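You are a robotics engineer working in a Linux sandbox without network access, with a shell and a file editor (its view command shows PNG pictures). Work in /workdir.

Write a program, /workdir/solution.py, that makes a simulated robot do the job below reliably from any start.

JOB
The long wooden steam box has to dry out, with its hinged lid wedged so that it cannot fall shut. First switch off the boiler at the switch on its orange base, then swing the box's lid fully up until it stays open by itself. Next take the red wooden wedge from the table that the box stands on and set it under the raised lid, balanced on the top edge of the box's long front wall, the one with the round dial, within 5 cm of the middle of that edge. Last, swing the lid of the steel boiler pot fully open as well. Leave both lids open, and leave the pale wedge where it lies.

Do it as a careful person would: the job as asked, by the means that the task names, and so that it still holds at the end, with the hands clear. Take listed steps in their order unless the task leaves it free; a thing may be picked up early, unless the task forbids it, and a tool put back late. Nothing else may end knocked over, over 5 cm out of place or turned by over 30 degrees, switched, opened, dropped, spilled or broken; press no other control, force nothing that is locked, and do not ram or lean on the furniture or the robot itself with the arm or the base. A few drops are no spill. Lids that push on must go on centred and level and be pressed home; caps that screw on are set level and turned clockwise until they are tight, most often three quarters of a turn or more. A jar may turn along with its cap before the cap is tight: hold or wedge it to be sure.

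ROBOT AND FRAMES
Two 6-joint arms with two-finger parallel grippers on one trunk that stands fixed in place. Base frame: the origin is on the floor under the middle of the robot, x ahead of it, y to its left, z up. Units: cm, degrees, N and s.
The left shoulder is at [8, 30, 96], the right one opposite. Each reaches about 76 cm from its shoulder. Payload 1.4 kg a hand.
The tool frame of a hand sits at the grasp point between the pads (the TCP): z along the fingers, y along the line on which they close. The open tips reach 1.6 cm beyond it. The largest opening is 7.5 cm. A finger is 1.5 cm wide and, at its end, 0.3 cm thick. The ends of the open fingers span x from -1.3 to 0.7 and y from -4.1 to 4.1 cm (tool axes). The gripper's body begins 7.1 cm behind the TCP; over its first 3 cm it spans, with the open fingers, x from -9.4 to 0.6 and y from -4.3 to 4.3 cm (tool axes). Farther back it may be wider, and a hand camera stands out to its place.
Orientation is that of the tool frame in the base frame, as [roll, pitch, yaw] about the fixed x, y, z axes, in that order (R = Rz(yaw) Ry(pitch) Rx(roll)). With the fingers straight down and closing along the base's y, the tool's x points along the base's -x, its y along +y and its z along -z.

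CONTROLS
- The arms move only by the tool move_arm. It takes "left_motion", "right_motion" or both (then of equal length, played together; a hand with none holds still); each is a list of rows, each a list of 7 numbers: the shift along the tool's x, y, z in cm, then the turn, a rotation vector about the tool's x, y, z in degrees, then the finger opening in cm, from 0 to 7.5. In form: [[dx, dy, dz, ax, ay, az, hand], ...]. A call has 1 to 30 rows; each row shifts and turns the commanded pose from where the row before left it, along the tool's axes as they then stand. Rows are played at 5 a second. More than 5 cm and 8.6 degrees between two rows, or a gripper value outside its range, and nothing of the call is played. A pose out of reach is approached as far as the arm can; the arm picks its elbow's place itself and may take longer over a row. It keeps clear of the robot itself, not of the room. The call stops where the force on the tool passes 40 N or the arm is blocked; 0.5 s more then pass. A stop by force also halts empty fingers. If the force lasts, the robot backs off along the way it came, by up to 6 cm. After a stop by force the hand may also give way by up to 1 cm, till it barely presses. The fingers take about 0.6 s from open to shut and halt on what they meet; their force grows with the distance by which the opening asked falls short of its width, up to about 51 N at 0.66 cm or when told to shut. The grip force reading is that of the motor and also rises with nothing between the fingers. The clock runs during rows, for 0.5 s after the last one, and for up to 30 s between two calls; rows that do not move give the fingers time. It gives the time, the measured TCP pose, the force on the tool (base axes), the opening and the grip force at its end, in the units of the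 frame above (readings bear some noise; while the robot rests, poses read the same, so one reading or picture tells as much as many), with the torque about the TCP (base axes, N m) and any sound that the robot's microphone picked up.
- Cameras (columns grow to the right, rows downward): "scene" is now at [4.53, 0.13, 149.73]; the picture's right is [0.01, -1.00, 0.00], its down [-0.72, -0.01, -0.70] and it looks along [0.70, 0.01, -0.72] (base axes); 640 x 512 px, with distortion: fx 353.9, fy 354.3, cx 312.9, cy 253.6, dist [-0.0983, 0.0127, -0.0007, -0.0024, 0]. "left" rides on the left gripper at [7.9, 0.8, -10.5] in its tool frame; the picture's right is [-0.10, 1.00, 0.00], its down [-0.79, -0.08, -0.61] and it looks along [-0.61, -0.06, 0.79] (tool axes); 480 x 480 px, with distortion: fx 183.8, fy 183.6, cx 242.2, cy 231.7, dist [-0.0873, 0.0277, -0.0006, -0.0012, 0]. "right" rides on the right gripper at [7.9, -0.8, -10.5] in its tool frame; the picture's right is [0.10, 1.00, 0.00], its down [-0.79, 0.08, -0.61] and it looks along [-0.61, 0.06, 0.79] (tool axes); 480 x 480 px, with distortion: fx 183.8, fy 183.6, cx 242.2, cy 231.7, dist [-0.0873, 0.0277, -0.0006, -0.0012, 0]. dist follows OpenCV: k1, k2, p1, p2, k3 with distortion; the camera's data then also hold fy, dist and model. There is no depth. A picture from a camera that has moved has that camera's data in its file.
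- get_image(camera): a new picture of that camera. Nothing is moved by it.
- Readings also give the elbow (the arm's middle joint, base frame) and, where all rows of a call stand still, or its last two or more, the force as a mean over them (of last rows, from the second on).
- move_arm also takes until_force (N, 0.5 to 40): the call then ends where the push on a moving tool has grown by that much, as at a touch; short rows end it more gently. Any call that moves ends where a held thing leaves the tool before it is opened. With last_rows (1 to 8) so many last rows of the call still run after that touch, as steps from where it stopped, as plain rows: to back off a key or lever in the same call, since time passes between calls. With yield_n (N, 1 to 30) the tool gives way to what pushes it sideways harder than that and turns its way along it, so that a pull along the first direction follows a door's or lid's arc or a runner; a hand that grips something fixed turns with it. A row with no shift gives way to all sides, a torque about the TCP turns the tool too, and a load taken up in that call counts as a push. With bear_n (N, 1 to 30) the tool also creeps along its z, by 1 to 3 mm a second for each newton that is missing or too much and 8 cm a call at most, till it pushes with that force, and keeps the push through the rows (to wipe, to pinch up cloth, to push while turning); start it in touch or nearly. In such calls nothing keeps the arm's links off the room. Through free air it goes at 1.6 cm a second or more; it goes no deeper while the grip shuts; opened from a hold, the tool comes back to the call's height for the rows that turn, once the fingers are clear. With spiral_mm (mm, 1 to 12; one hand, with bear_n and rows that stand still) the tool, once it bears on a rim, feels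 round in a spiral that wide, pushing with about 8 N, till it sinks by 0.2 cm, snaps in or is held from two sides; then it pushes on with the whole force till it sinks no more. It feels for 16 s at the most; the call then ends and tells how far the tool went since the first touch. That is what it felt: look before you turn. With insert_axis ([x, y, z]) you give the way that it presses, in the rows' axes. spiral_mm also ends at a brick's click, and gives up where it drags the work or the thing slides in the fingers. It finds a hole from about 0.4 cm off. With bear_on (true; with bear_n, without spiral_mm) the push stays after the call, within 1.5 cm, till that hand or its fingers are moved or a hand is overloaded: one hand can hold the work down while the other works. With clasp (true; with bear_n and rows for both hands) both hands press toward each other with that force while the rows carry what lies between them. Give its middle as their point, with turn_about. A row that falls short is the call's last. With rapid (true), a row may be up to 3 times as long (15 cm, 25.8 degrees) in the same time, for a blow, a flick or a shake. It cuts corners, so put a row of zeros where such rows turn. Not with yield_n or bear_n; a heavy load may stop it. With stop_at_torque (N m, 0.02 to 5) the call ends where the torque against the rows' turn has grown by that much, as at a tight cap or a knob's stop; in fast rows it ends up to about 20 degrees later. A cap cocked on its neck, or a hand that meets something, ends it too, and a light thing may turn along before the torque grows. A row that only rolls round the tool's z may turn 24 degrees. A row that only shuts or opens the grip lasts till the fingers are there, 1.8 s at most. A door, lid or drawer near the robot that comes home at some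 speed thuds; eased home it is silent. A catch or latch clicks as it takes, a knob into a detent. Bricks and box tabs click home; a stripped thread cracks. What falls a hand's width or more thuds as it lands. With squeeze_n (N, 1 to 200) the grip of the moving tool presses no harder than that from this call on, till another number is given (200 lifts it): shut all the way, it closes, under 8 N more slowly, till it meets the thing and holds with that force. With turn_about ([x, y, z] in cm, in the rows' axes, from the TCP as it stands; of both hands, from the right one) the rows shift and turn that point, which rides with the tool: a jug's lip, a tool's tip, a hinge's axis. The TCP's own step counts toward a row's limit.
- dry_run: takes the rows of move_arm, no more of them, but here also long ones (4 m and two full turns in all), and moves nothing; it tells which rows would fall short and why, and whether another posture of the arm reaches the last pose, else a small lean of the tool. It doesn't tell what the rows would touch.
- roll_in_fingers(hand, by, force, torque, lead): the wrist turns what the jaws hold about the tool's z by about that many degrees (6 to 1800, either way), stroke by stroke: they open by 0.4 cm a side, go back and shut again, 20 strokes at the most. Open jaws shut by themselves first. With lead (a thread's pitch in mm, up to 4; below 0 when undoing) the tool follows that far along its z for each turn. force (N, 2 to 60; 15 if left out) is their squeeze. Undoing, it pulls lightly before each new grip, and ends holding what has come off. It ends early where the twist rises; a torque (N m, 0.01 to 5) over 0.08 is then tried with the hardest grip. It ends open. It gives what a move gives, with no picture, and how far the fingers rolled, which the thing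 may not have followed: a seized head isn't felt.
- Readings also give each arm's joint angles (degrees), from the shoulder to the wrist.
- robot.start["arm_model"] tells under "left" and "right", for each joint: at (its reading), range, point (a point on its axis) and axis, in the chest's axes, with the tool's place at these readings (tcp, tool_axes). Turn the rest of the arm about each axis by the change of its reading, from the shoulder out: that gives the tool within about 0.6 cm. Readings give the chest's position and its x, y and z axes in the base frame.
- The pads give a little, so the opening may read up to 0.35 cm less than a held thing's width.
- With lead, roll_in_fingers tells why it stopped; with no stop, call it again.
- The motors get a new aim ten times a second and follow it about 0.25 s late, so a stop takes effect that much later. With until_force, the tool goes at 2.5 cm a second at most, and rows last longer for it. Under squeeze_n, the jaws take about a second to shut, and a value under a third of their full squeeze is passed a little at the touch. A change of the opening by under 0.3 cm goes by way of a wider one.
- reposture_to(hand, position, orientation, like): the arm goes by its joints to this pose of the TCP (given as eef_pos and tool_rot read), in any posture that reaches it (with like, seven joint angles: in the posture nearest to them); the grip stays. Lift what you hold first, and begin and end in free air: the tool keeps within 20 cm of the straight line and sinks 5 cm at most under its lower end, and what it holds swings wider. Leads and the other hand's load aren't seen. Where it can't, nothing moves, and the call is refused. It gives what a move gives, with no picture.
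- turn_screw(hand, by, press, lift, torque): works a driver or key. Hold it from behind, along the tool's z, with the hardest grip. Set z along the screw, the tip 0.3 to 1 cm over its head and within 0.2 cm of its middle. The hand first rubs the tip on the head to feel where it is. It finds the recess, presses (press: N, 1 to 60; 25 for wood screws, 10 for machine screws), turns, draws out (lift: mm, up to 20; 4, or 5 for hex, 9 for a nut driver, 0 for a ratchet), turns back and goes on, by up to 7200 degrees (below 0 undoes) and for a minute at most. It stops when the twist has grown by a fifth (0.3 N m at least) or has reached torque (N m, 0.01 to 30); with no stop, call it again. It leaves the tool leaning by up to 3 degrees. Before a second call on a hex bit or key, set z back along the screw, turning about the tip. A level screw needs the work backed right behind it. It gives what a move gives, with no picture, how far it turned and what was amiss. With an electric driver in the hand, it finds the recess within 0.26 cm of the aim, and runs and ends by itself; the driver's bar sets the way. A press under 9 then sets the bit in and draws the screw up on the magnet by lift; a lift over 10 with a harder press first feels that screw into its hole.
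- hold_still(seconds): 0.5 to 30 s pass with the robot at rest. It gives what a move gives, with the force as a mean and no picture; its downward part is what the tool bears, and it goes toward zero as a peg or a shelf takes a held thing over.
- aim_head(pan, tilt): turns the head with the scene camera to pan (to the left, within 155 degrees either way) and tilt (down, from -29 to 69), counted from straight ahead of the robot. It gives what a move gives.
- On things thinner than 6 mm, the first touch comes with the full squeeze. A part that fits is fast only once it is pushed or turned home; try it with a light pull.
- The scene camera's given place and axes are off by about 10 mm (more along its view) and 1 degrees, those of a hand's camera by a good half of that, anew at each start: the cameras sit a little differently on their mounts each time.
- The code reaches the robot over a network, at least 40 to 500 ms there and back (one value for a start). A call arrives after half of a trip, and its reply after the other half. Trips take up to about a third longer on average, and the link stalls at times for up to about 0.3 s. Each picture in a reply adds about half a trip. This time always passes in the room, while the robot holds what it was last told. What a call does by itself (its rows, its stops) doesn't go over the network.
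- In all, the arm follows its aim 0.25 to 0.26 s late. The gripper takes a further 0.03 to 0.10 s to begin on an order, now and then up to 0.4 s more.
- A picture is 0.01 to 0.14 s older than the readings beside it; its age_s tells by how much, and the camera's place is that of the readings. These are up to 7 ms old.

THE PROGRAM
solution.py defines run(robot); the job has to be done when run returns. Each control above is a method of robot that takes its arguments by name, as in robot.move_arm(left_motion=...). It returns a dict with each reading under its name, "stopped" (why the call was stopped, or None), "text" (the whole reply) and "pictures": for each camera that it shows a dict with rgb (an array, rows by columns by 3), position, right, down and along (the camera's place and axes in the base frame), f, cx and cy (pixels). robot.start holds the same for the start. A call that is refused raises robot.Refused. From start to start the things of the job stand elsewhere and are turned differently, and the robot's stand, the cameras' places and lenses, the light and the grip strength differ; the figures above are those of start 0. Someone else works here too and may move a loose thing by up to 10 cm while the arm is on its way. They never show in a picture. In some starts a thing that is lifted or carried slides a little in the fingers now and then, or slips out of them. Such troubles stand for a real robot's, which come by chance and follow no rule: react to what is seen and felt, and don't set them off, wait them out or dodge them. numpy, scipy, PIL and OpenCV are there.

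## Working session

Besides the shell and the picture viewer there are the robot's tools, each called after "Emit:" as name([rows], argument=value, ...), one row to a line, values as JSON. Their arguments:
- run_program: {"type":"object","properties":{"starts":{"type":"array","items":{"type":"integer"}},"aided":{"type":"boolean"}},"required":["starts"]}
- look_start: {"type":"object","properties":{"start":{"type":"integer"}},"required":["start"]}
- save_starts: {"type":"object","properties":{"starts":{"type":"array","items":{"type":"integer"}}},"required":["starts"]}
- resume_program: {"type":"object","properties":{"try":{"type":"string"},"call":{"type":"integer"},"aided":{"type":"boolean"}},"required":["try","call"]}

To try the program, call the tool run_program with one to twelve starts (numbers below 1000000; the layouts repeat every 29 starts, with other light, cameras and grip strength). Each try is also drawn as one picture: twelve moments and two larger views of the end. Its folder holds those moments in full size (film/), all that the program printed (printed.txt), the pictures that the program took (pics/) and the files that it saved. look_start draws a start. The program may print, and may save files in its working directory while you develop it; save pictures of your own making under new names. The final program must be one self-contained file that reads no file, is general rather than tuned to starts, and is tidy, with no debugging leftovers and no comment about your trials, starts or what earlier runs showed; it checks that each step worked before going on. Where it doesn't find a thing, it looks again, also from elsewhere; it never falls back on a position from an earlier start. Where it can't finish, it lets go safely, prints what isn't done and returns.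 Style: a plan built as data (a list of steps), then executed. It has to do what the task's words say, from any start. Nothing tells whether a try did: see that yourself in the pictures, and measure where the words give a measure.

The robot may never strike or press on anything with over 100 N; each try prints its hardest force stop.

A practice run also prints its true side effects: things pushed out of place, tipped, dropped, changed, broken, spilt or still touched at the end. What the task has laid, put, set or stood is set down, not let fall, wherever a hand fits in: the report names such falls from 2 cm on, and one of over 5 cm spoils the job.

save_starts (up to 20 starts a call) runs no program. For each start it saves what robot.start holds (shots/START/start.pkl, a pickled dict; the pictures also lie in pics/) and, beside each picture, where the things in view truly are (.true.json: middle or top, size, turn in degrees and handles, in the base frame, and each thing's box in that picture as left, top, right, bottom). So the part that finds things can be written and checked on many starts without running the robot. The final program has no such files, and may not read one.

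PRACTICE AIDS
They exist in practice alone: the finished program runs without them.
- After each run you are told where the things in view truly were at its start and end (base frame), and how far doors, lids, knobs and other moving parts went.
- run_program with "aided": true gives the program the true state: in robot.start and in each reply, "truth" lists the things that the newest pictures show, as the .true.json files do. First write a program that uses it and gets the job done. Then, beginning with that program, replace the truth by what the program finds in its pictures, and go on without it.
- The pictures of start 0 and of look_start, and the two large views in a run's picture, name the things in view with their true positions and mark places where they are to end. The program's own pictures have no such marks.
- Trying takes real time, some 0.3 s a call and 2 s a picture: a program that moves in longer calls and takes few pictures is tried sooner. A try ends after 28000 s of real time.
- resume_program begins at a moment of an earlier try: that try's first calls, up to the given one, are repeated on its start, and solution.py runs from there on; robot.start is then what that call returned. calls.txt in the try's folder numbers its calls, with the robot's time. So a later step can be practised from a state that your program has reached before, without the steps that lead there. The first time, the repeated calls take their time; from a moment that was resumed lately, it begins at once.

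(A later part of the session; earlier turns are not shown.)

View /tmp/v.png

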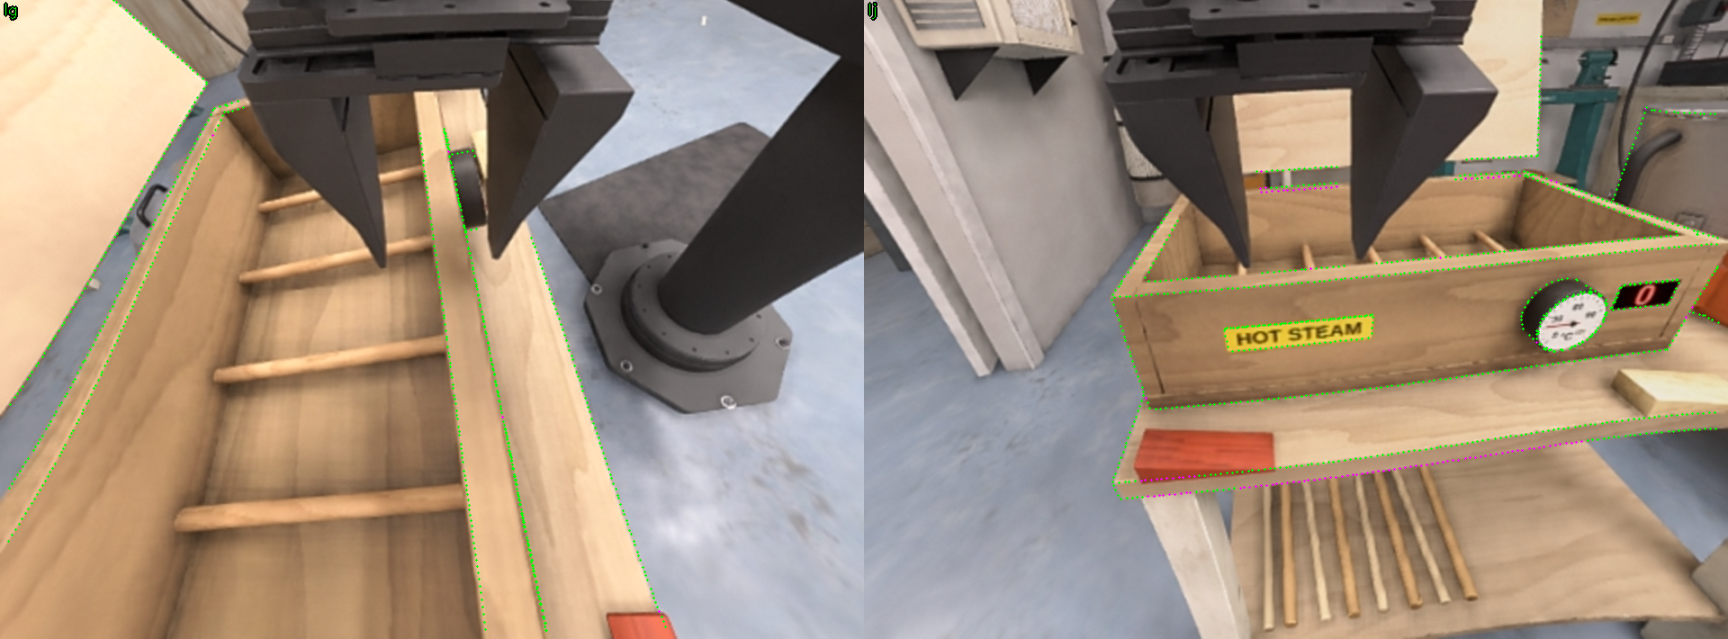

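```bash
cd /workdir/dev && ls -la && cat geo.py vis.py
```

```text
total 80
drwxr-xr-x 2 agent agent  4096 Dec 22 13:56 .
drwxr-xr-x 7 agent agent  4096 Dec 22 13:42 ..
-rw-r--r-- 1 agent agent  2306 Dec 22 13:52 ba.py
-rw-r--r-- 1 agent agent  4982 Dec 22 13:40 base.py
-rw-r--r-- 1 agent agent  2066 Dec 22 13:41 ex1.py
-rw-r--r-- 1 agent agent  2069 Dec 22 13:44 ex2.py
-rw-r--r-- 1 agent agent  4760 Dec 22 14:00 ex3.py
-rw-r--r-- 1 agent agent  3302 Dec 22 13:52 geo.py
-rw-r--r-- 1 agent agent  7938 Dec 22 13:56 hand.py
-rw-r--r-- 1 agent agent  1352 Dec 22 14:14 lib.py
-rw-r--r-- 1 agent agent  3858 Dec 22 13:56 model.py
-rw-r--r-- 1 agent agent  3552 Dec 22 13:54 model0.py
-rw-r--r-- 1 agent agent  1655 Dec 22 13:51 mont.py
-rw-r--r-- 1 agent agent 10145 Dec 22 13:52 vis.py
import math

import cv2
import numpy as np
from scipy import ndimage
from scipy.spatial import ConvexHull
from scipy.spatial.transform import Rotation

# ---------------------------------------------------------------- geometry

X, Y, Z = np.eye(3)


def rot(axis, degrees=1.0):
    return cv2.Rodrigues(np.radians(degrees) * np.asarray(axis, float))[0]


def rotvec(R):
    return np.degrees(Rotation.from_matrix(R).as_rotvec())


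def pose(R=None, p=(0, 0, 0)):
    T = np.eye(4)
    T[:3, 3] = p
    if R is not None:
        T[:3, :3] = R
    return T


def inv(T):
    return pose(T[:3, :3].T, -T[:3, :3].T @ T[:3, 3])


def apply(T, points):
    return np.asarray(points, float) @ T[:3, :3].T + T[:3, 3]


def about(point, R):
    """The motion that turns by R about a point."""
    return pose(R, point - R @ np.asarray(point, float))


def unit(v):
    return v / np.maximum(np.linalg.norm(v, axis=-1, keepdims=True), 1e-9)


def attitude(lean=0.0, roll=0.0, heading=0.0):
    """Fingers down, rolled about their own axis, then leant ahead toward a heading."""
    return rot(Z, heading) @ rot(Y, 180 - lean) @ rot(Z, roll)


class Solid:
    """A convex body. With traced=False it only hides what lies behind it."""

    def __init__(self, corners, colour=None, traced=True):
        self.corners = np.asarray(corners, float)
        self.colour = colour
        self.traced = traced and colour is not None
        hull = ConvexHull(self.corners)
        self.planes = np.unique(hull.equations.round(5), axis=0)
        normals = hull.equations[:, :3]
        self.edges = np.array([
            [*self.corners[np.delete(hull.simplices[i], k)], normals[i], normals[j]]
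            for i, others in enumerate(hull.neighbors) for k, j in enumerate(others)
            if i < j and normals[i] @ normals[j] < 0.99999])

    def moved(self, T, traced=True):
        return Solid(apply(T, self.corners), self.colour, self.traced and traced)

    def hit(self, origin, rays):
        """Distance along each ray to the body (inf on a miss) and the normal there."""
        slope = rays @ self.planes[:, :3].T
        slope[np.abs(slope) < 1e-9] = 1e-9
        reach = -(self.planes[:, :3] @ origin + self.planes[:, 3]) / slope
        entries = np.where(slope < 0, reach, -np.inf)
        entry = entries.max(1)
        inside = (entry > 0) & (entry <= np.where(slope > 0, reach, np.inf).min(1))
        return np.where(inside, entry, np.inf), self.planes[entries.argmax(1), :3]

    def distance(self, points):
        """A lower bound of each point's distance from the body, negative inside."""
        return (points @ self.planes[:, :3].T + self.planes[:, 3]).max(1)


def block(xs, ys, zs, colour=None, traced=True):
    return Solid([(x, y, z) for x in xs for y in ys for z in zs], colour, traced)


def rod(a, b, radius, colour=None, traced=True, sides=16):
    along = unit(np.subtract(b, a))
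    first = unit(np.cross(along, np.eye(3)[np.abs(along).argmin()]))
    across = np.array([first, np.cross(along, first)])
    turn = np.linspace(0, 2 * np.pi, sides, endpoint=False)
    ring = radius * np.c_[np.cos(turn), np.sin(turn)] @ across
    return Solid(np.r_[ring + a, ring + b], colour, traced)


def moved(solids, T, traced=True):
    return [solid.moved(T, traced) for solid in solids]


# ------------------------------------------------------------------ vision

OPPONENT = np.array([[1 / 3, 1 / 3, 1 / 3], [1.2, -1.2, 0], [0.6, 0.6, -1.2]], np.float32)
BACKDROP = (140, 145, 155)


class View:
    """One picture with its lens, its reported place and the robot's parts that block it."""

    def __init__(self, picture):
        self.rgb = np.ascontiguousarray(picture["rgb"], np.uint8)
        self.K = np.array([[picture["f"], 0, picture["cx"]],
                           [0, picture.get("fy", picture["f"]), picture["cy"]], [0, 0, 1.0]])
        self.dist = np.array(picture.get("dist", np.zeros(5)), float)
        axes = np.array([picture["right"], picture["down"], picture["along"]]).T
        self.pose = pose(Rotation.from_matrix(axes).as_matrix(), picture["position"])
        self.blockers = []
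        smooth = cv2.GaussianBlur(self.rgb.astype(np.float32), (0, 0), 0.7) @ OPPONENT.T
        self.slopes = [cv2.Sobel(smooth, -1, dx, 1 - dx, scale=1 / 8) for dx in (1, 0)]

    def pixels(self, points):
        """Picture coordinates of points given in the camera's frame."""
        depth = np.maximum(points[..., 2], 0.5)
        x, y = points[..., 0] / depth, points[..., 1] / depth
        k1, k2, p1, p2, k3 = self.dist
        r2 = np.minimum(x * x + y * y, 1.2 * (self.K[0, 2] ** 2 + self.K[1, 2] ** 2) / self.K[0, 0] ** 2)
        radial = 1 + r2 * (k1 + r2 * (k2 + r2 * k3))
        bent = np.stack([x * radial + 2 * p1 * x * y + p2 * (r2 + 2 * x * x),
                         y * radial + 2 * p2 * x * y + p1 * (r2 + 2 * y * y)], -1)
        return bent * self.K.diagonal()[:2] + self.K[:2, 2]

    def rays(self, pixels):
        flat = cv2.undistortPointsIter(np.array(pixels, float).reshape(-1, 1, 2), self.K, self.dist,
                                       None, None, (cv2.TERM_CRITERIA_COUNT, 20, 0))[:, 0]
        return unit(np.c_[flat, np.ones(len(flat))])

    def at_height(self, pixels, camera, z):
        """Where the pixels' rays meet the level z, for a camera at the given pose."""
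        rays = self.rays(pixels) @ camera[:3, :3].T
        return camera[:3, 3] + rays * ((z - camera[2, 3]) / np.minimum(rays[:, 2:], -1e-3))

    def shows(self, points, border=4):
        pixels = self.pixels(points)
        size = np.array(self.rgb.shape[1::-1])
        return ((points[:, 2] > 0.4 * np.linalg.norm(points, axis=1))
                & np.all((pixels > border) & (pixels < size - 1 - border), 1))


def cast(solids, origin, rays):
    """Depth and shaded colour along rays; the colour is NaN on a body without one."""
    depth = np.full(len(rays), np.inf)
    colour = np.tile(np.array(BACKDROP, float), (len(rays), 1))
    for solid in solids:
        reach, normals = solid.hit(origin, rays)
        nearer = reach < depth
        depth[nearer] = reach[nearer]
        colour[nearer] = np.multiply(solid.colour or np.nan, 0.85 + 0.2 * normals[nearer, 2:])
    return depth, colour


class Outline:
    """The edges of some bodies as a camera would see them, with the colour step across each."""

    def __init__(self, view, solids, camera, spacing=5.0):
        self.view, self.camera = view, camera
        eye, to_camera = camera[:3, 3], inv(camera)
        a, b, n1, n2 = np.concatenate([s.edges for s in solids if s.traced]).transpose(1, 0, 2)
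        facing1, facing2 = (((eye - a) * n).sum(1) > 0 for n in (n1, n2))
        drawn = (facing1 != facing2) | (facing1 & ((n1 * n2).sum(1) < 0.7))
        a, b = a[drawn], b[drawn]
        counts = np.ceil(np.linalg.norm(b - a, axis=1) / 0.15).astype(int)
        edge = np.repeat(np.arange(len(a)), counts)
        share = np.concatenate([(np.arange(n) + 0.5) / n for n in counts])
        points = a[edge] + share[:, None] * (b - a)[edge]
        seen = apply(to_camera, points)
        run = view.pixels(apply(to_camera, points + ((b - a) / counts[:, None])[edge])) - view.pixels(seen)
        length = np.linalg.norm(run, axis=1) * view.shows(seen)
        picked = np.diff(np.floor(np.cumsum(length) / spacing), prepend=0) > 0
        points, seen, normals = points[picked], seen[picked], unit(run[picked] @ [[0, 1], [-1, 0]])
        steps, good = np.zeros((len(points), 3)), np.zeros(len(points), bool)
        if len(points):
            pixels = view.pixels(seen)
            rays = view.rays(np.r_[pixels, pixels + 1.5 * normals, pixels - 1.5 * normals])
            depth, colour = cast(solids, eye, rays @ camera[:3, :3].T)
            depth = np.minimum(depth, cast(view.blockers, np.zeros(3), rays)[0])[:len(points)]
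            _, ahead, behind = np.split(colour, 3)
            steps = np.nan_to_num((ahead - behind) @ OPPONENT.T)
            good = (depth > np.linalg.norm(seen, axis=1) - 0.15) & (np.linalg.norm(steps, axis=1) > 22)
        self.points, self.normals, self.steps = points[good], normals[good], steps[good]
        self.pixels = view.pixels(seen[good])

    def __len__(self):
        return len(self.points)

    def match(self, offsets):
        """How well the picture shows each edge at some offsets from its place: 0 to 1, and the slope."""
        where = (self.pixels[:, None] + offsets).astype(np.float32)
        slope = sum(cv2.remap(image, where, None, cv2.INTER_LINEAR) * self.normals[:, None, k:k + 1]
                    for k, image in enumerate(self.view.slopes))
        size = np.linalg.norm(self.steps, axis=1, keepdims=True)
        along = np.maximum(np.einsum("nkc,nc->nk", slope, self.steps / size), 0)
        agreement = along / (np.linalg.norm(slope, axis=2) + 1e-6)
        return agreement * along ** 2 / (along ** 2 + (1.5 + 0.06 * size) ** 2), along

    def score(self, slack=1.5):
        """The share of the outline that the picture bears out."""
        if len(self) < 8:
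            return 0.0
        offsets = np.linspace(-slack, slack, 5)[:, None] * self.normals[:, None]
        return float(self.match(offsets)[0].max(1).mean())

    def nearest_edges(self, span):
        """For each point, the offset along its normal to the likeliest edge, and its weight."""
        offsets = np.arange(-span, span + 0.1, 0.5)
        quality, slope = self.match(offsets[:, None] * self.normals[:, None])
        peak = (slope[:, 1:-1] > slope[:, :-2]) & (slope[:, 1:-1] >= slope[:, 2:])
        merit = peak * quality[:, 1:-1] * np.exp(-0.5 * (offsets[1:-1] / span) ** 2)
        rows, best = np.arange(len(self)), merit.argmax(1)
        before, at, after = (slope[rows, best + k] for k in range(3))
        between = 0.25 * (before - after) / np.minimum(before - 2 * at + after, -1e-6)
        return offsets[best + 1] + np.clip(between, -0.5, 0.5), merit[rows, best]

    def flow(self, motion, values):
        """Pixels moved for each unit of each of the values that place the bodies."""
        back = inv(self.camera) @ inv(motion(values))
        return np.stack([self.view.pixels(apply(back @ motion(values + 0.01 * e), self.points)) - self.pixels
                         for e in np.eye(len(values))], -1) / 0.01


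def search(outline, flow, rng, reach=48, cell=2):
    """Likely placements of an outline, found by annealed sampling from a unit normal prior."""
    ticks = np.arange(-reach, reach + 1, cell)
    grid = np.stack(np.meshgrid(ticks, ticks, indexing="ij"), -1).reshape(-1, 2)
    sharp = outline.match(grid)[0].reshape(len(outline), len(ticks), len(ticks)).astype(np.float32)
    wide = ndimage.gaussian_filter(ndimage.maximum_filter(sharp, (1, 3, 3)), (0, 0.8, 0.8))
    size = flow.shape[2]
    flat = flow.reshape(-1, size)
    rows = np.arange(len(outline))
    tries = rng.normal(size=(6000, size)) * 1.2
    for table, jitter, kept in ((wide, 3, 300), (wide, 2, 200), (wide + sharp, 1.2, 150),
                                (wide + sharp, 0.7, 100), (wide + sharp, 0.5, 50), (wide + sharp, 0.3, 1)):
        moves = (tries @ flat.T).reshape(len(tries), -1, 2)
        cells = np.clip((moves + reach) / cell + 0.5, 0, len(ticks) - 1).astype(np.int16)
        merit = table[rows, cells[..., 0], cells[..., 1]].mean(1) - 0.002 * (tries ** 2).sum(1)
        best = tries[np.argsort(-merit)[:kept]]
        spread = np.linalg.cholesky(np.linalg.inv(flat.T @ flat / len(outline) / jitter ** 2 + 4 * np.eye(size)))
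        tries = np.r_[best, np.repeat(best, 10, 0) + rng.normal(size=(10 * kept, size)) @ spread.T]
    return best[0]


def register(view, solids, camera, centre, shift, turn, fixed=(), wide=True):
    """Fit bodies to a picture.

    They may be off by about `shift` along and `turn` about the axes through `centre`; `fixed`
    bodies stay put as their backdrop. Returns the motion that fits them and the fit's score.
    """
    sigma = np.r_[np.broadcast_to(shift, 3), np.broadcast_to(turn, 3)]

    def motion(values):
        return pose(p=(values * sigma)[:3]) @ about(centre, rot((values * sigma)[3:]))

    def outline_at(values, spacing):
        back = inv(motion(values))
        return Outline(view, solids + moved(fixed, back, False), back @ camera, spacing)

    values = np.zeros(6)
    spacing = float(np.clip(len(outline_at(values, 4)) / 100, 1.5, 8))
    outline = outline_at(values, spacing)
    if wide and len(outline) >= 8:
        values = search(outline, outline.flow(motion, values), np.random.default_rng(0))
    for span in (6, 4, 3, 2, 2):
        outline = outline_at(values, spacing)
        if len(outline) < 8:
            return np.eye(4), 0.0
        offsets, quality = outline.nearest_edges(span)
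        J = np.einsum("nd,ndk->nk", outline.normals, outline.flow(motion, values))
        change = np.zeros(6)
        for _ in range(5):
            weight = 0.5 * quality / (1 + ((offsets - J @ change) / (0.35 * span)) ** 2)
            change = np.linalg.solve((J.T * weight) @ J + np.eye(6), (J.T * weight) @ offsets - values)
        values = values + change
    return motion(values), outline_at(values, spacing).score()


def find_camera(view, solids, guess, shift, turn, wide=True):
    """The camera's pose in the frame of some bodies, and the fit's score."""
    motion, score = register(view, solids, guess, guess[:3, 3], shift, turn, wide=wide)
    return inv(motion) @ guess, score
```

```bash
cd /workdir/dev && cat model.py hand.py
```

```text
# ---------------------------------------------------- the things, in cm
# The box's frame has its origin on the table under the middle of the front wall, x into the box
# and y along it. The boiler's frame has its origin on the table under the pot, x away from the switch.

PINE, PLY, BEECH, TABLE = (240, 215, 180), (200, 160, 115), (235, 175, 115), (220, 190, 150)
YELLOW, WHITE, BLACK, GREY = (250, 215, 40), (255, 255, 255), (35, 32, 32), (55, 55, 58)
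ORANGE, RED, PADAUK = (240, 115, 45), (225, 45, 45), (180, 65, 45)
STEEL, DULL_STEEL = (150, 150, 152), (130, 125, 125)

TABLE_HEIGHT, TABLE_EDGE = 72.4, -6.1
WALL_HEIGHT, WALL_THICKNESS = 12.7, 1.8
LABEL = np.array([0, 12.0, 7.6])
SWITCH_PIVOT, SWITCH_ON, SWITCH_OFF = np.array([-13.0, 0, 4.8]), 23, -27

BOX = [
    block((0, WALL_THICKNESS), (-26, 26), (0, WALL_HEIGHT), PLY),
    block((22.2, 24), (-26, 26), (0, WALL_HEIGHT), PLY),
    block((1.8, 22.2), (-26, -24.2), (0, WALL_HEIGHT), PLY),
    block((1.8, 22.2), (24.2, 26), (0, WALL_HEIGHT), PLY),
    block((1, 23), (-25, 25), (0, WALL_THICKNESS), PLY, traced=False),
    block((-0.03, 0), (6, 18), (6.36, 8.8), YELLOW),
    block((-0.1, 0), (-22.95, -17.05), (6.25, 9), BLACK),
    rod((0, -11, 7.14), (-1.87, -11, 7.14), 3.2, BLACK, sides=32),
    rod((0, -11, 7.14), (-1.9, -11, 7.14), 3.05, WHITE, sides=32),
    block((TABLE_EDGE, 29), (-54.9, 27.1), (-2.2, 0), TABLE),
]
BOILER = [
    rod((0, 0, 6), (0, 0, 21.5), 7.97, DULL_STEEL, sides=40),
    rod((0, 0, 0.3), (0, 0, 6.3), 9.95, ORANGE, sides=32),
    block((-11.4, -5), (-5.8, 5.8), (0.3, 8.8), ORANGE),
    block((-12.95, -11), (-2.45, 2.45), (1, 8.6), BLACK),
]
# The wedge's frame is on its sole, under its centre of mass, with y toward the thick end.
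WEDGE = Solid([(x, y, z) for x in (-1.5, 1.5)
               for y, z in ((3.65, 0), (3.65, 2.2), (-6.35, 0), (-6.35, 0.22))], PADAUK)


class Lid:
    """A hinged lid with a bar handle, described shut in its owner's frame."""

    def __init__(self, plate, front, underside, hinge, bar, posts, radius, colour, travel):
        self.front, self.underside, self.radius, self.travel = front, underside, radius, travel
        self.hinge, self.bar = np.array(hinge, float), np.array(bar, float)
        self.solids = plate + [rod(self.bar - (posts + radius) * Y, self.bar + (posts + radius) * Y, radius, colour)]
        self.solids += [rod((bar[0], y, underside + 0.3), (bar[0], y, bar[2]), 0.5, colour) for y in (-posts, posts)]

    def swing(self, angle):
        return about(self.hinge, rot(Y, angle))


BOX_LID = Lid([block((0, 24), (-26, 26), (12.8, 14.5), PINE)]
              + [block((20.1, 24), (y, y + 5), (14.5, 14.65), STEEL) for y in (-20, 15)],
              front=0, underside=12.7, hinge=(24.35, 0, 14.5), bar=(3.05, 0, 18.1),
              posts=6, radius=0.65, colour=BEECH, travel=105)
POT_LID = Lid([rod((0, 0, 21.5), (0, 0, 22.1), 8.05, STEEL, sides=40)],
              front=-8.05, underside=21.5, hinge=(8.8, 0, 22.1), bar=(-3.75, 0, 25.4),
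              posts=2.45, radius=0.5, colour=BLACK, travel=110)


def lever(angle):
    return block((-3.5, 0), (-1, 1), (-0.36, 0.36), RED).moved(pose(rot(Y, angle), SWITCH_PIVOT))


TIP, WIDEST = 1.6, 7.5
# Cross-sections of a finger: z, from x, to x, and its inner and outer face.
FINGER = [(TIP, -0.55, 0.6, 0.02, 0.3), (-0.8, -1.7, 0.6, -0.15, 0.65), (-4.0, -4.2, 0.62, -0.05, 1.82),
          (-7.1, -9.0, 0.62, 0.0, 2.0)]


def fingers(opening, pad=0.0, colour=None, sections=FINGER):
    return [Solid([(x, side * (opening / 2 + y), z + pad) for z, x0, x1, inner, outer in pair
                   for x in (x0 - pad, x1 + pad) for y in (inner - pad, outer + pad)], colour)
            for side in (1, -1) for pair in zip(sections, sections[1:])]


PALM = [block((-9.6, 1), (-4.6, 4.6), (-10, -5.6)), rod((-4.4, 0, -9), (-4.4, 0, -20), 3.6, sides=8)]


# ------------------------------------------------------------------- hands


class Failed(Exception):
    """A step could not be done, or was seen not to have worked."""


def difference(a, b):
    """Shift and turn that lead from pose b to pose a."""
    return np.r_[a[:3, 3] - b[:3, 3], rotvec(a[:3, :3] @ b[:3, :3].T)]


def nudged(T, change):
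    return pose(rot(change[3:]) @ T[:3, :3], T[:3, 3] + change[:3])


class Arm:
    """The kinematics of one arm, in the base frame."""

    JOINTS = [0, 1, 3, 4, 5, 6]
    GIVE = np.degrees(0.01 / np.array([80, 80, 80, 10, 10, 10]))  # degrees for each N cm

    def __init__(self, start, side):
        model = {key: np.array(value, float) for key, value in start["arm_model"][side].items()}
        chest = pose(np.array(start["chest axes"], float).T, start["chest position"])
        self.home = model["at"][self.JOINTS]
        self.low, self.high = model["range"][self.JOINTS].T + [[3], [-3]]
        self.points = apply(chest, model["point"][self.JOINTS])
        self.axes = unit(model["axis"][self.JOINTS] @ chest[:3, :3].T)
        self.tool = chest @ pose(Rotation.from_matrix(model["tool_axes"].T).as_matrix(), model["tcp"])

    def chain(self, q):
        """The tool's pose, and the point and axis of each joint."""
        T, points, axes = np.eye(4), [], []
        for point, axis, turn in zip(self.points, self.axes, q - self.home):
            points.append(apply(T, point))
            axes.append(T[:3, :3] @ axis)
            T = T @ about(point, rot(axis, turn))
        return T @ self.tool, np.array(points), np.array(axes)

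    def jacobian(self, q):
        T, points, axes = self.chain(q)
        return T, np.c_[np.radians(np.cross(axes, T[:3, 3] - points)), axes].T

    def solve(self, goal, q):
        """Joint angles near q that reach the goal, or None."""
        weights = np.array([1, 1, 1, 0.35, 0.35, 0.35])
        for _ in range(40):
            T, J = self.jacobian(q)
            miss, J = difference(goal, T) * weights, J * weights[:, None]
            if np.linalg.norm(miss) < 0.03:
                return q
            step = np.linalg.solve(J.T @ J + 2e-4 * np.eye(6), J.T @ miss)
            q = np.clip(q + step * min(1, 20 / np.abs(step).max()), self.low, self.high)
        return None


class Hand:
    """One gripper. It is led by poses in the box's frame, and learns from its camera where it truly is."""

    def __init__(self, cell, side):
        self.cell, self.side = cell, side
        self.arm = Arm(cell.readings, side)
        self.aim = self.joints
        self.opening = min(self.width, WIDEST)
        self.mount = None
        self.sightings, self.weights = [], []

    @property
    def joints(self):
        return np.array(self.cell.readings[self.side + "_joint angles"], float)[Arm.JOINTS]

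    @property
    def width(self):
        return max(float(self.cell.readings[self.side + "_gripper_width"]), 0.0)

    # -- where the hand truly is

    def _error_modes(self, q):
        """How offsets of the joints, of the camera's mount and of the box's place move the tool."""
        T, J = self.arm.jacobian(q)
        yaw = np.r_[np.radians(np.cross(Z, T[:3, 3] - self.cell.box[:3, 3])), Z]
        return np.c_[J * [1, 1, 1, 2, 2, 2], np.r_[np.zeros((3, 3)), 0.6 * T[:3, :3]],
                     np.eye(6)[:, :3] * [1.2, 1.2, 0.3], yaw]

    def _covariance(self, a, b):
        near = math.exp(-0.5 * np.sum(((a[0] - b[0]) / 30) ** 2))
        return a[1] @ b[1].T + near * np.diag(np.repeat([0.2, 0.4], 3) ** 2)

    def error(self, q):
        """The true pose less the read one, by regression on the sightings so far."""
        here = (q, self._error_modes(q))
        return sum((self._covariance(here, s) @ w for s, w in zip(self.sightings, self.weights)), np.zeros(6))

    def learn(self, true_pose):
        q = self.joints
        self.sightings = [s for s in self.sightings if np.abs(s[0] - q).max() > 3]
        self.sightings.append((q, self._error_modes(q), difference(self.cell.box @ true_pose, self.arm.chain(q)[0])))
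        gram = np.block([[self._covariance(a, b) for b in self.sightings] for a in self.sightings])
        noise = np.diag(np.tile(np.repeat([0.07, 0.3], 3) ** 2, len(self.sightings)))
        self.weights = np.linalg.solve(gram + noise, np.concatenate([s[2] for s in self.sightings])).reshape(-1, 6)

    def pose_at(self, q):
        return inv(self.cell.box) @ nudged(self.arm.chain(q)[0], self.error(q))

    @property
    def pose(self):
        return self.pose_at(self.joints)

    def picture(self):
        view = View(self.cell.robot.get_image(camera=self.side)["pictures"][self.side])
        if self.mount is None:
            self.mount = inv(self.arm.chain(self.joints)[0]) @ view.pose
        view.blockers = moved(PALM + fingers(self.width, 0.35), inv(self.mount))
        return view

    def calibrate(self):
        """Find the camera's true place on the hand from the outline of the open fingers."""
        view = self.picture()
        view.blockers = []
        solids = fingers(WIDEST, 0, GREY, FINGER[:3]) + [block((-10, 0.8), (-8, 8), (-7, -3.8))]
        mount, score = find_camera(view, solids, inv(self.arm.chain(self.joints)[0]) @ view.pose, 0.6, 0.7)
        print('calib', self.side, score, difference(mount, self.mount))
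        self.mount = mount

    # -- motion

    def route(self, poses, q=None):
        """Joint angles that truly reach each of the poses in turn, or None."""
        q, route = self.aim if q is None else q, []
        for goal in poses:
            for _ in range(2):
                q = self.arm.solve(nudged(self.cell.box @ goal, -self.error(q)), q)
                if q is None:
                    return None
            route.append(q)
        return route

    def play(self, route, opening=None, pace=3.0, rest=0, **options):
        """Run through joint angles, at `pace` cm a row at the most."""
        self.opening = self.opening if opening is None else opening
        rows, q, T = [], self.aim, self.arm.chain(self.aim)[0]
        for goal in list(route) + [route[-1]] * rest:
            coarse = [self.arm.chain(p)[0] for p in np.linspace(q, goal, 9)]
            strides = np.array([difference(b, a) for a, b in zip(coarse, coarse[1:])]).reshape(-1, 2, 3)
            count = math.ceil(8 * (np.linalg.norm(strides, axis=2) / [pace, min(7.5, 2.5 * pace)]).max() + 1e-6)
            for q in np.linspace(q, goal, count + 1)[1:]:
                step = inv(T) @ self.arm.chain(q)[0]
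                T = T @ step
                rows.append(([*step[:3, 3].tolist(), *rotvec(step[:3, :3]).tolist(), float(self.opening)], q))
        for first in range(0, len(rows), 30):
            part = rows[first:first + 30]
            reply = self.cell.call("move_arm", **{self.side + "_motion": [row for row, _ in part]}, **options)
            self.aim = part[-1][1]
            if reply["stopped"]:
                self.aim = self.joints
                raise Failed(f"the {self.side} arm was stopped: {reply['stopped']}")

    def braced(self, q, force):
        """The aim that makes the soft joints come to rest at q while the tool pushes with a force."""
        J = np.degrees(self.arm.jacobian(q)[1][:3])
        return q + Arm.GIVE * (J.T @ self.cell.box[:3, :3] @ force)

    def move(self, *poses, **options):
        route = self.route(poses)
        if route is None:
            raise Failed(f"the {self.side} hand cannot reach")
        self.play(route, **options)

    def settle(self, goal, within=0.15):
        """Take up what friction and load have left between the hand and a goal in free air."""
        for _ in range(4):
            if np.linalg.norm(difference(goal, self.pose)[:3]) < within:
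                break
            route = self.route([goal])
            if route is None:
                break
            self.play([route[0] + np.clip(self.aim - self.joints, -2, 2)], pace=1)
```

```bash
cd /workdir/dev && cat ex3.py lib.py mont.py
```

```text
import pickle
np.set_printoptions(suppress=True, precision=2, linewidth=200)
class Cell:
    def __init__(self, robot):
        self.robot = robot; self.readings = dict(robot.start); self.log = []
        t = {x['name']: x for x in robot.start['truth']}
        c = t['steam box lid']; ax = np.array(c['axis']); yaw = math.degrees(math.atan2(-ax[0], ax[1]))
        self.box = pose(rot(Z, yaw), (*c['centre'][:2], 72.4)) @ pose(p=(-11.95, 0, 0))
        self.boiler = pose(p=(11.85, -41, 0)); self.ang = {}
    def call(self, name, **kw):
        r = getattr(self.robot, name)(**kw); self.readings = dict(r)
        self.ang.update({x['name']: x['now'] for x in r['truth'] if 'now' in x})
        return r
    def solids(self):
        return BOX + moved(BOX_LID.solids, BOX_LID.swing(self.ang.get('steam box lid', 0))) + moved(BOILER + moved(POT_LID.solids, POT_LID.swing(self.ang.get('boiler lid', 0))), self.boiler)
    def look(self, h, name, learn=True):
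        v = h.picture(); s = (.6, 1.5) if h.sightings else (1.5, 3)
        cam, sc = find_camera(v, self.solids(), h.pose @ h.mount, *s)
        T = cam @ inv(h.mount)
        print('  look', name, round(sc, 2), difference(T, h.pose))
        self.log.append((name, h.side, dict(pictures={h.side: dict(rgb=v.rgb)}, cam=cam, mount=h.mount, ang=dict(self.ang), w=h.width)))
        if learn: h.learn(T)

def grip_pose(point, at, lean, roll, opening):
    """point is put at (along, up) in the hand"""
    R = attitude(lean); up = -R[:, 0]
    return pose(attitude(lean, roll), point - at[0] * R[:, 2] - at[1] * up) @ pose(p=(.5, 0, 0))

def run(robot):
    c = Cell(robot)
    try:
      for side, lid, frame, roll, lean0, W, key in (('left', BOX_LID, np.eye(4), 90, 50, 7, 'steam box lid'), ('right', POT_LID, c.boiler, -90, 45, 2, 'boiler lid')):
        h = Hand(c, side)
        def hook(th, lean, w=7.5, deep=1.9): return frame @ grip_pose(apply(lid.swing(th), lid.bar), (TIP - deep, w / 2 + .55 + lid.radius), lean, roll, w)
        def push(th, lean, s, w): return frame @ grip_pose(apply(lid.swing(th), (lid.front + s, 0, lid.underside)), (TIP, -w / 2), lean, roll, w)
        def go(T, th, f, w=None, name=''):
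            q = h.route([T])[0]
            for k in range(5):
                h.play([q + h.aim - h.joints], opening=w, pace=.8)
                r = c.readings; e = difference(h.pose, T)
                J = h.arm.jacobian(h.joints)[1]
                F = np.linalg.lstsq(np.degrees(J[:3]).T, (h.aim - h.joints) / Arm.GIVE, rcond=None)[0]
                print(name, 'th', th, 'true', c.ang.get(key), 'err', e[[0, 1, 2, 4]].round(1), 'dq', (h.aim - h.joints).round(1), 'F', F.round(0), r[side + '_ft_force'], 'w', h.width, r.get('heard', ''))
                if np.linalg.norm(e[:3]) < .6: break
                if np.linalg.norm(F) > 22: raise Failed('hard')
        T0 = pose(p=(0, 0, -.4)) @ hook(0, lean0)
        h.move(pose(attitude(30), T0[:3, 3] + [-12, 0, 7]))
        h.calibrate(); c.look(h, side[0] + 'a')
        P = T0 @ pose(p=(0, 0, -4.5))
        h.move(P); c.look(h, side[0] + 'b'); h.settle(P)
        h.move(T0, pace=.8); h.settle(T0); c.look(h, side[0] + 'c')
        h.play([h.braced(h.route([hook(0, lean0)])[0], W * Z)], pace=.8)
        for th, dl in ((3, 0), (6, 0), (10, 0), (15, 2), (20, 6), (25, 10), (30, 14), (35, 16)):
            go(hook(th, lean0 + dl), th, W * math.cos(math.radians(th)))
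            if th in (10, 35): c.look(h, side[0] + str(th), False)
        T = hook(35, lean0 + 16); R = attitude(lean0 + 16)
        s = apply(inv(frame @ lid.swing(35)), T[:3, 3] + TIP * R[:, 2] + .4 * R[:, 0])[0] - lid.front
        print('s', s)
        go(hook(35, lean0 + 16, 6), 35, 0, 6); go(hook(35, lean0 + 16, 4.6), 35, 0, 4.6); go(push(36, lean0 + 16, s, 3), 36, W * .9, 3); c.look(h, side[0] + 'd', False)
        go(push(42, 72, 3, 3.5), 42, W * .75, 3.5); c.look(h, side[0] + 'e', False)
        for th, lean in ((50, 76), (60, 80), (70, 85), (80, 90), (85, 90), (90, 92), (95, 95), (100, 95), (103, 95)):
            go(push(th, lean, 3, 6), th, W * max(0, math.cos(math.radians(th))), 6)
            if th in (60, 90, 103): c.look(h, side[0] + str(th), False)
        h.move(push(70, 85, 3, 6), pose(attitude(45, roll), T0[:3, 3] + [-6, 0, 10]), opening=7.5); c.look(h, side[0] + 'f')
        if side == 'left':
            for n, T in (('g', pose(attitude(12, 90), (.9, 0, 17))), ('h', pose(attitude(12, 90), (-5, 15, 17))), ('i', pose(attitude(15, 90), (-5.5, 21, 6))), ('j', pose(attitude(30, 0), (-9, 12, 22)))):
                h.move(T, opening=4.5); c.look(h, 'l' + n)
      c.log.append(('z', 'scene', dict(robot.get_image(camera='scene'))))
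    finally:
        pickle.dump(c.log, open('log.pkl', 'wb'))
        print(' ' * 2600)
import sys,pickle,json,time,os
for f in('geo.py','vis.py','model.py','hand.py','cell.py','steps.py'):
    if os.path.exists('/workdir/dev/'+f): exec(compile(open('/workdir/dev/'+f).read(),f,'exec'))
from mont import *
np.set_printoptions(suppress=True,precision=2,linewidth=200)
def read_pose(r, side):
    return pose(Rotation.from_euler('xyz', r[side + '_tool_rot'], degrees=True).as_matrix(), r[side + '_eef_pos'])
def start(s): return pickle.load(open(f'/workdir/shots/{s}/start.pkl','rb'))
def truth(s):
    T={}
    for c in ('scene','left','right'):
        for t in json.load(open(f'/workdir/shots/{s}/pics/000_{c}.true.json'))['things']: T[t['name']]=t
    c=T['steam box lid']; yaw=math.degrees(math.atan2(-c['axis'][0],c['axis'][1]))
    B=pose(rot(Z,yaw),(*c['centre'][:2],72.4))@pose(p=(-11.95,0,0))
    w=T['padauk wedge']; W=inv(B)@pose(rot(Z,w['yaw']),(*w['centre'][:2],72.4))@pose(p=(0,1.35,0))
    return B,W
def overlay(view,solids,cam,k=2,flip=True):
    o=Outline(view,solids,cam,3); im=cv2.resize(view.rgb,None,fx=k,fy=k,interpolation=cv2.INTER_CUBIC)
    if len(o):
      q=o.match(np.linspace(-1.5,1.5,5)[:,None]*o.normals[:,None])[0].max(1)
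      for p,w in zip(o.pixels,q): cv2.circle(im,tuple(int(v) for v in ((p+.5)*k)),1,(0,255,0) if w>.4 else (255,0,255),-1)
    return np.ascontiguousarray(im[::-1,::-1]) if flip else im
import sys,pickle,numpy as np,cv2
from PIL import Image
def montage(ims,cols,out='/tmp/v.png',scale=1):
    h=max(i.shape[0] for i in ims);w=max(i.shape[1] for i in ims)
    rows=-(-len(ims)//cols); M=np.zeros((rows*h,cols*w,3),np.uint8)
    for k,i in enumerate(ims): M[k//cols*h:k//cols*h+i.shape[0],k%cols*w:k%cols*w+i.shape[1]]=i
    if scale!=1: M=cv2.resize(M,None,fx=scale,fy=scale,interpolation=cv2.INTER_CUBIC if scale>1 else cv2.INTER_AREA)
    Image.fromarray(M).save(out)
def lab(im,t):
    im=np.ascontiguousarray(im).copy(); cv2.putText(im,t,(4,16),0,.55,(0,0,0),3); cv2.putText(im,t,(4,16),0,.55,(0,255,0),1); return im
if __name__=='__main__':
    log=pickle.load(open(sys.argv[1]+'/log.pkl','rb'))
    names=sys.argv[2].split(',')
    ims=[]
    for n,c,r in log:
        key=n+('S' if c=='scene' else '')
        if key in names or names==['all']:
            im=r['pictures'][c]['rgb']
            ims.append(lab(im[16:496,80:560] if c=='scene' else im[::-1,::-1],key))
    montage(ims,int(sys.argv[3]),scale=float(sys.argv[4]) if len(sys.argv)>4 else 1)
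def zoom(im,x0,y0,x1,y1,k,gamma=1,step=20):
    c=cv2.resize(np.ascontiguousarray(im[y0:y1,x0:x1]),None,fx=k,fy=k,interpolation=cv2.INTER_CUBIC)
    c=(255*(c/255.)**gamma).astype(np.uint8)
    for x in range(-(-x0//step)*step,x1,step):
        X=int((x-x0+.5)*k); cv2.line(c,(X,0),(X,8),(0,255,0)); cv2.putText(c,str(x),(X-12,20),0,.4,(0,255,0))
        for y in range(-(-y0//step)*step,y1,step): cv2.circle(c,(X,int((y-y0+.5)*k)),1,(0,255,0),-1)
    for y in range(-(-y0//step)*step,y1,step):
        Y=int((y-y0+.5)*k); cv2.putText(c,str(y),(2,Y+4),0,.4,(0,255,0))
    return c
```

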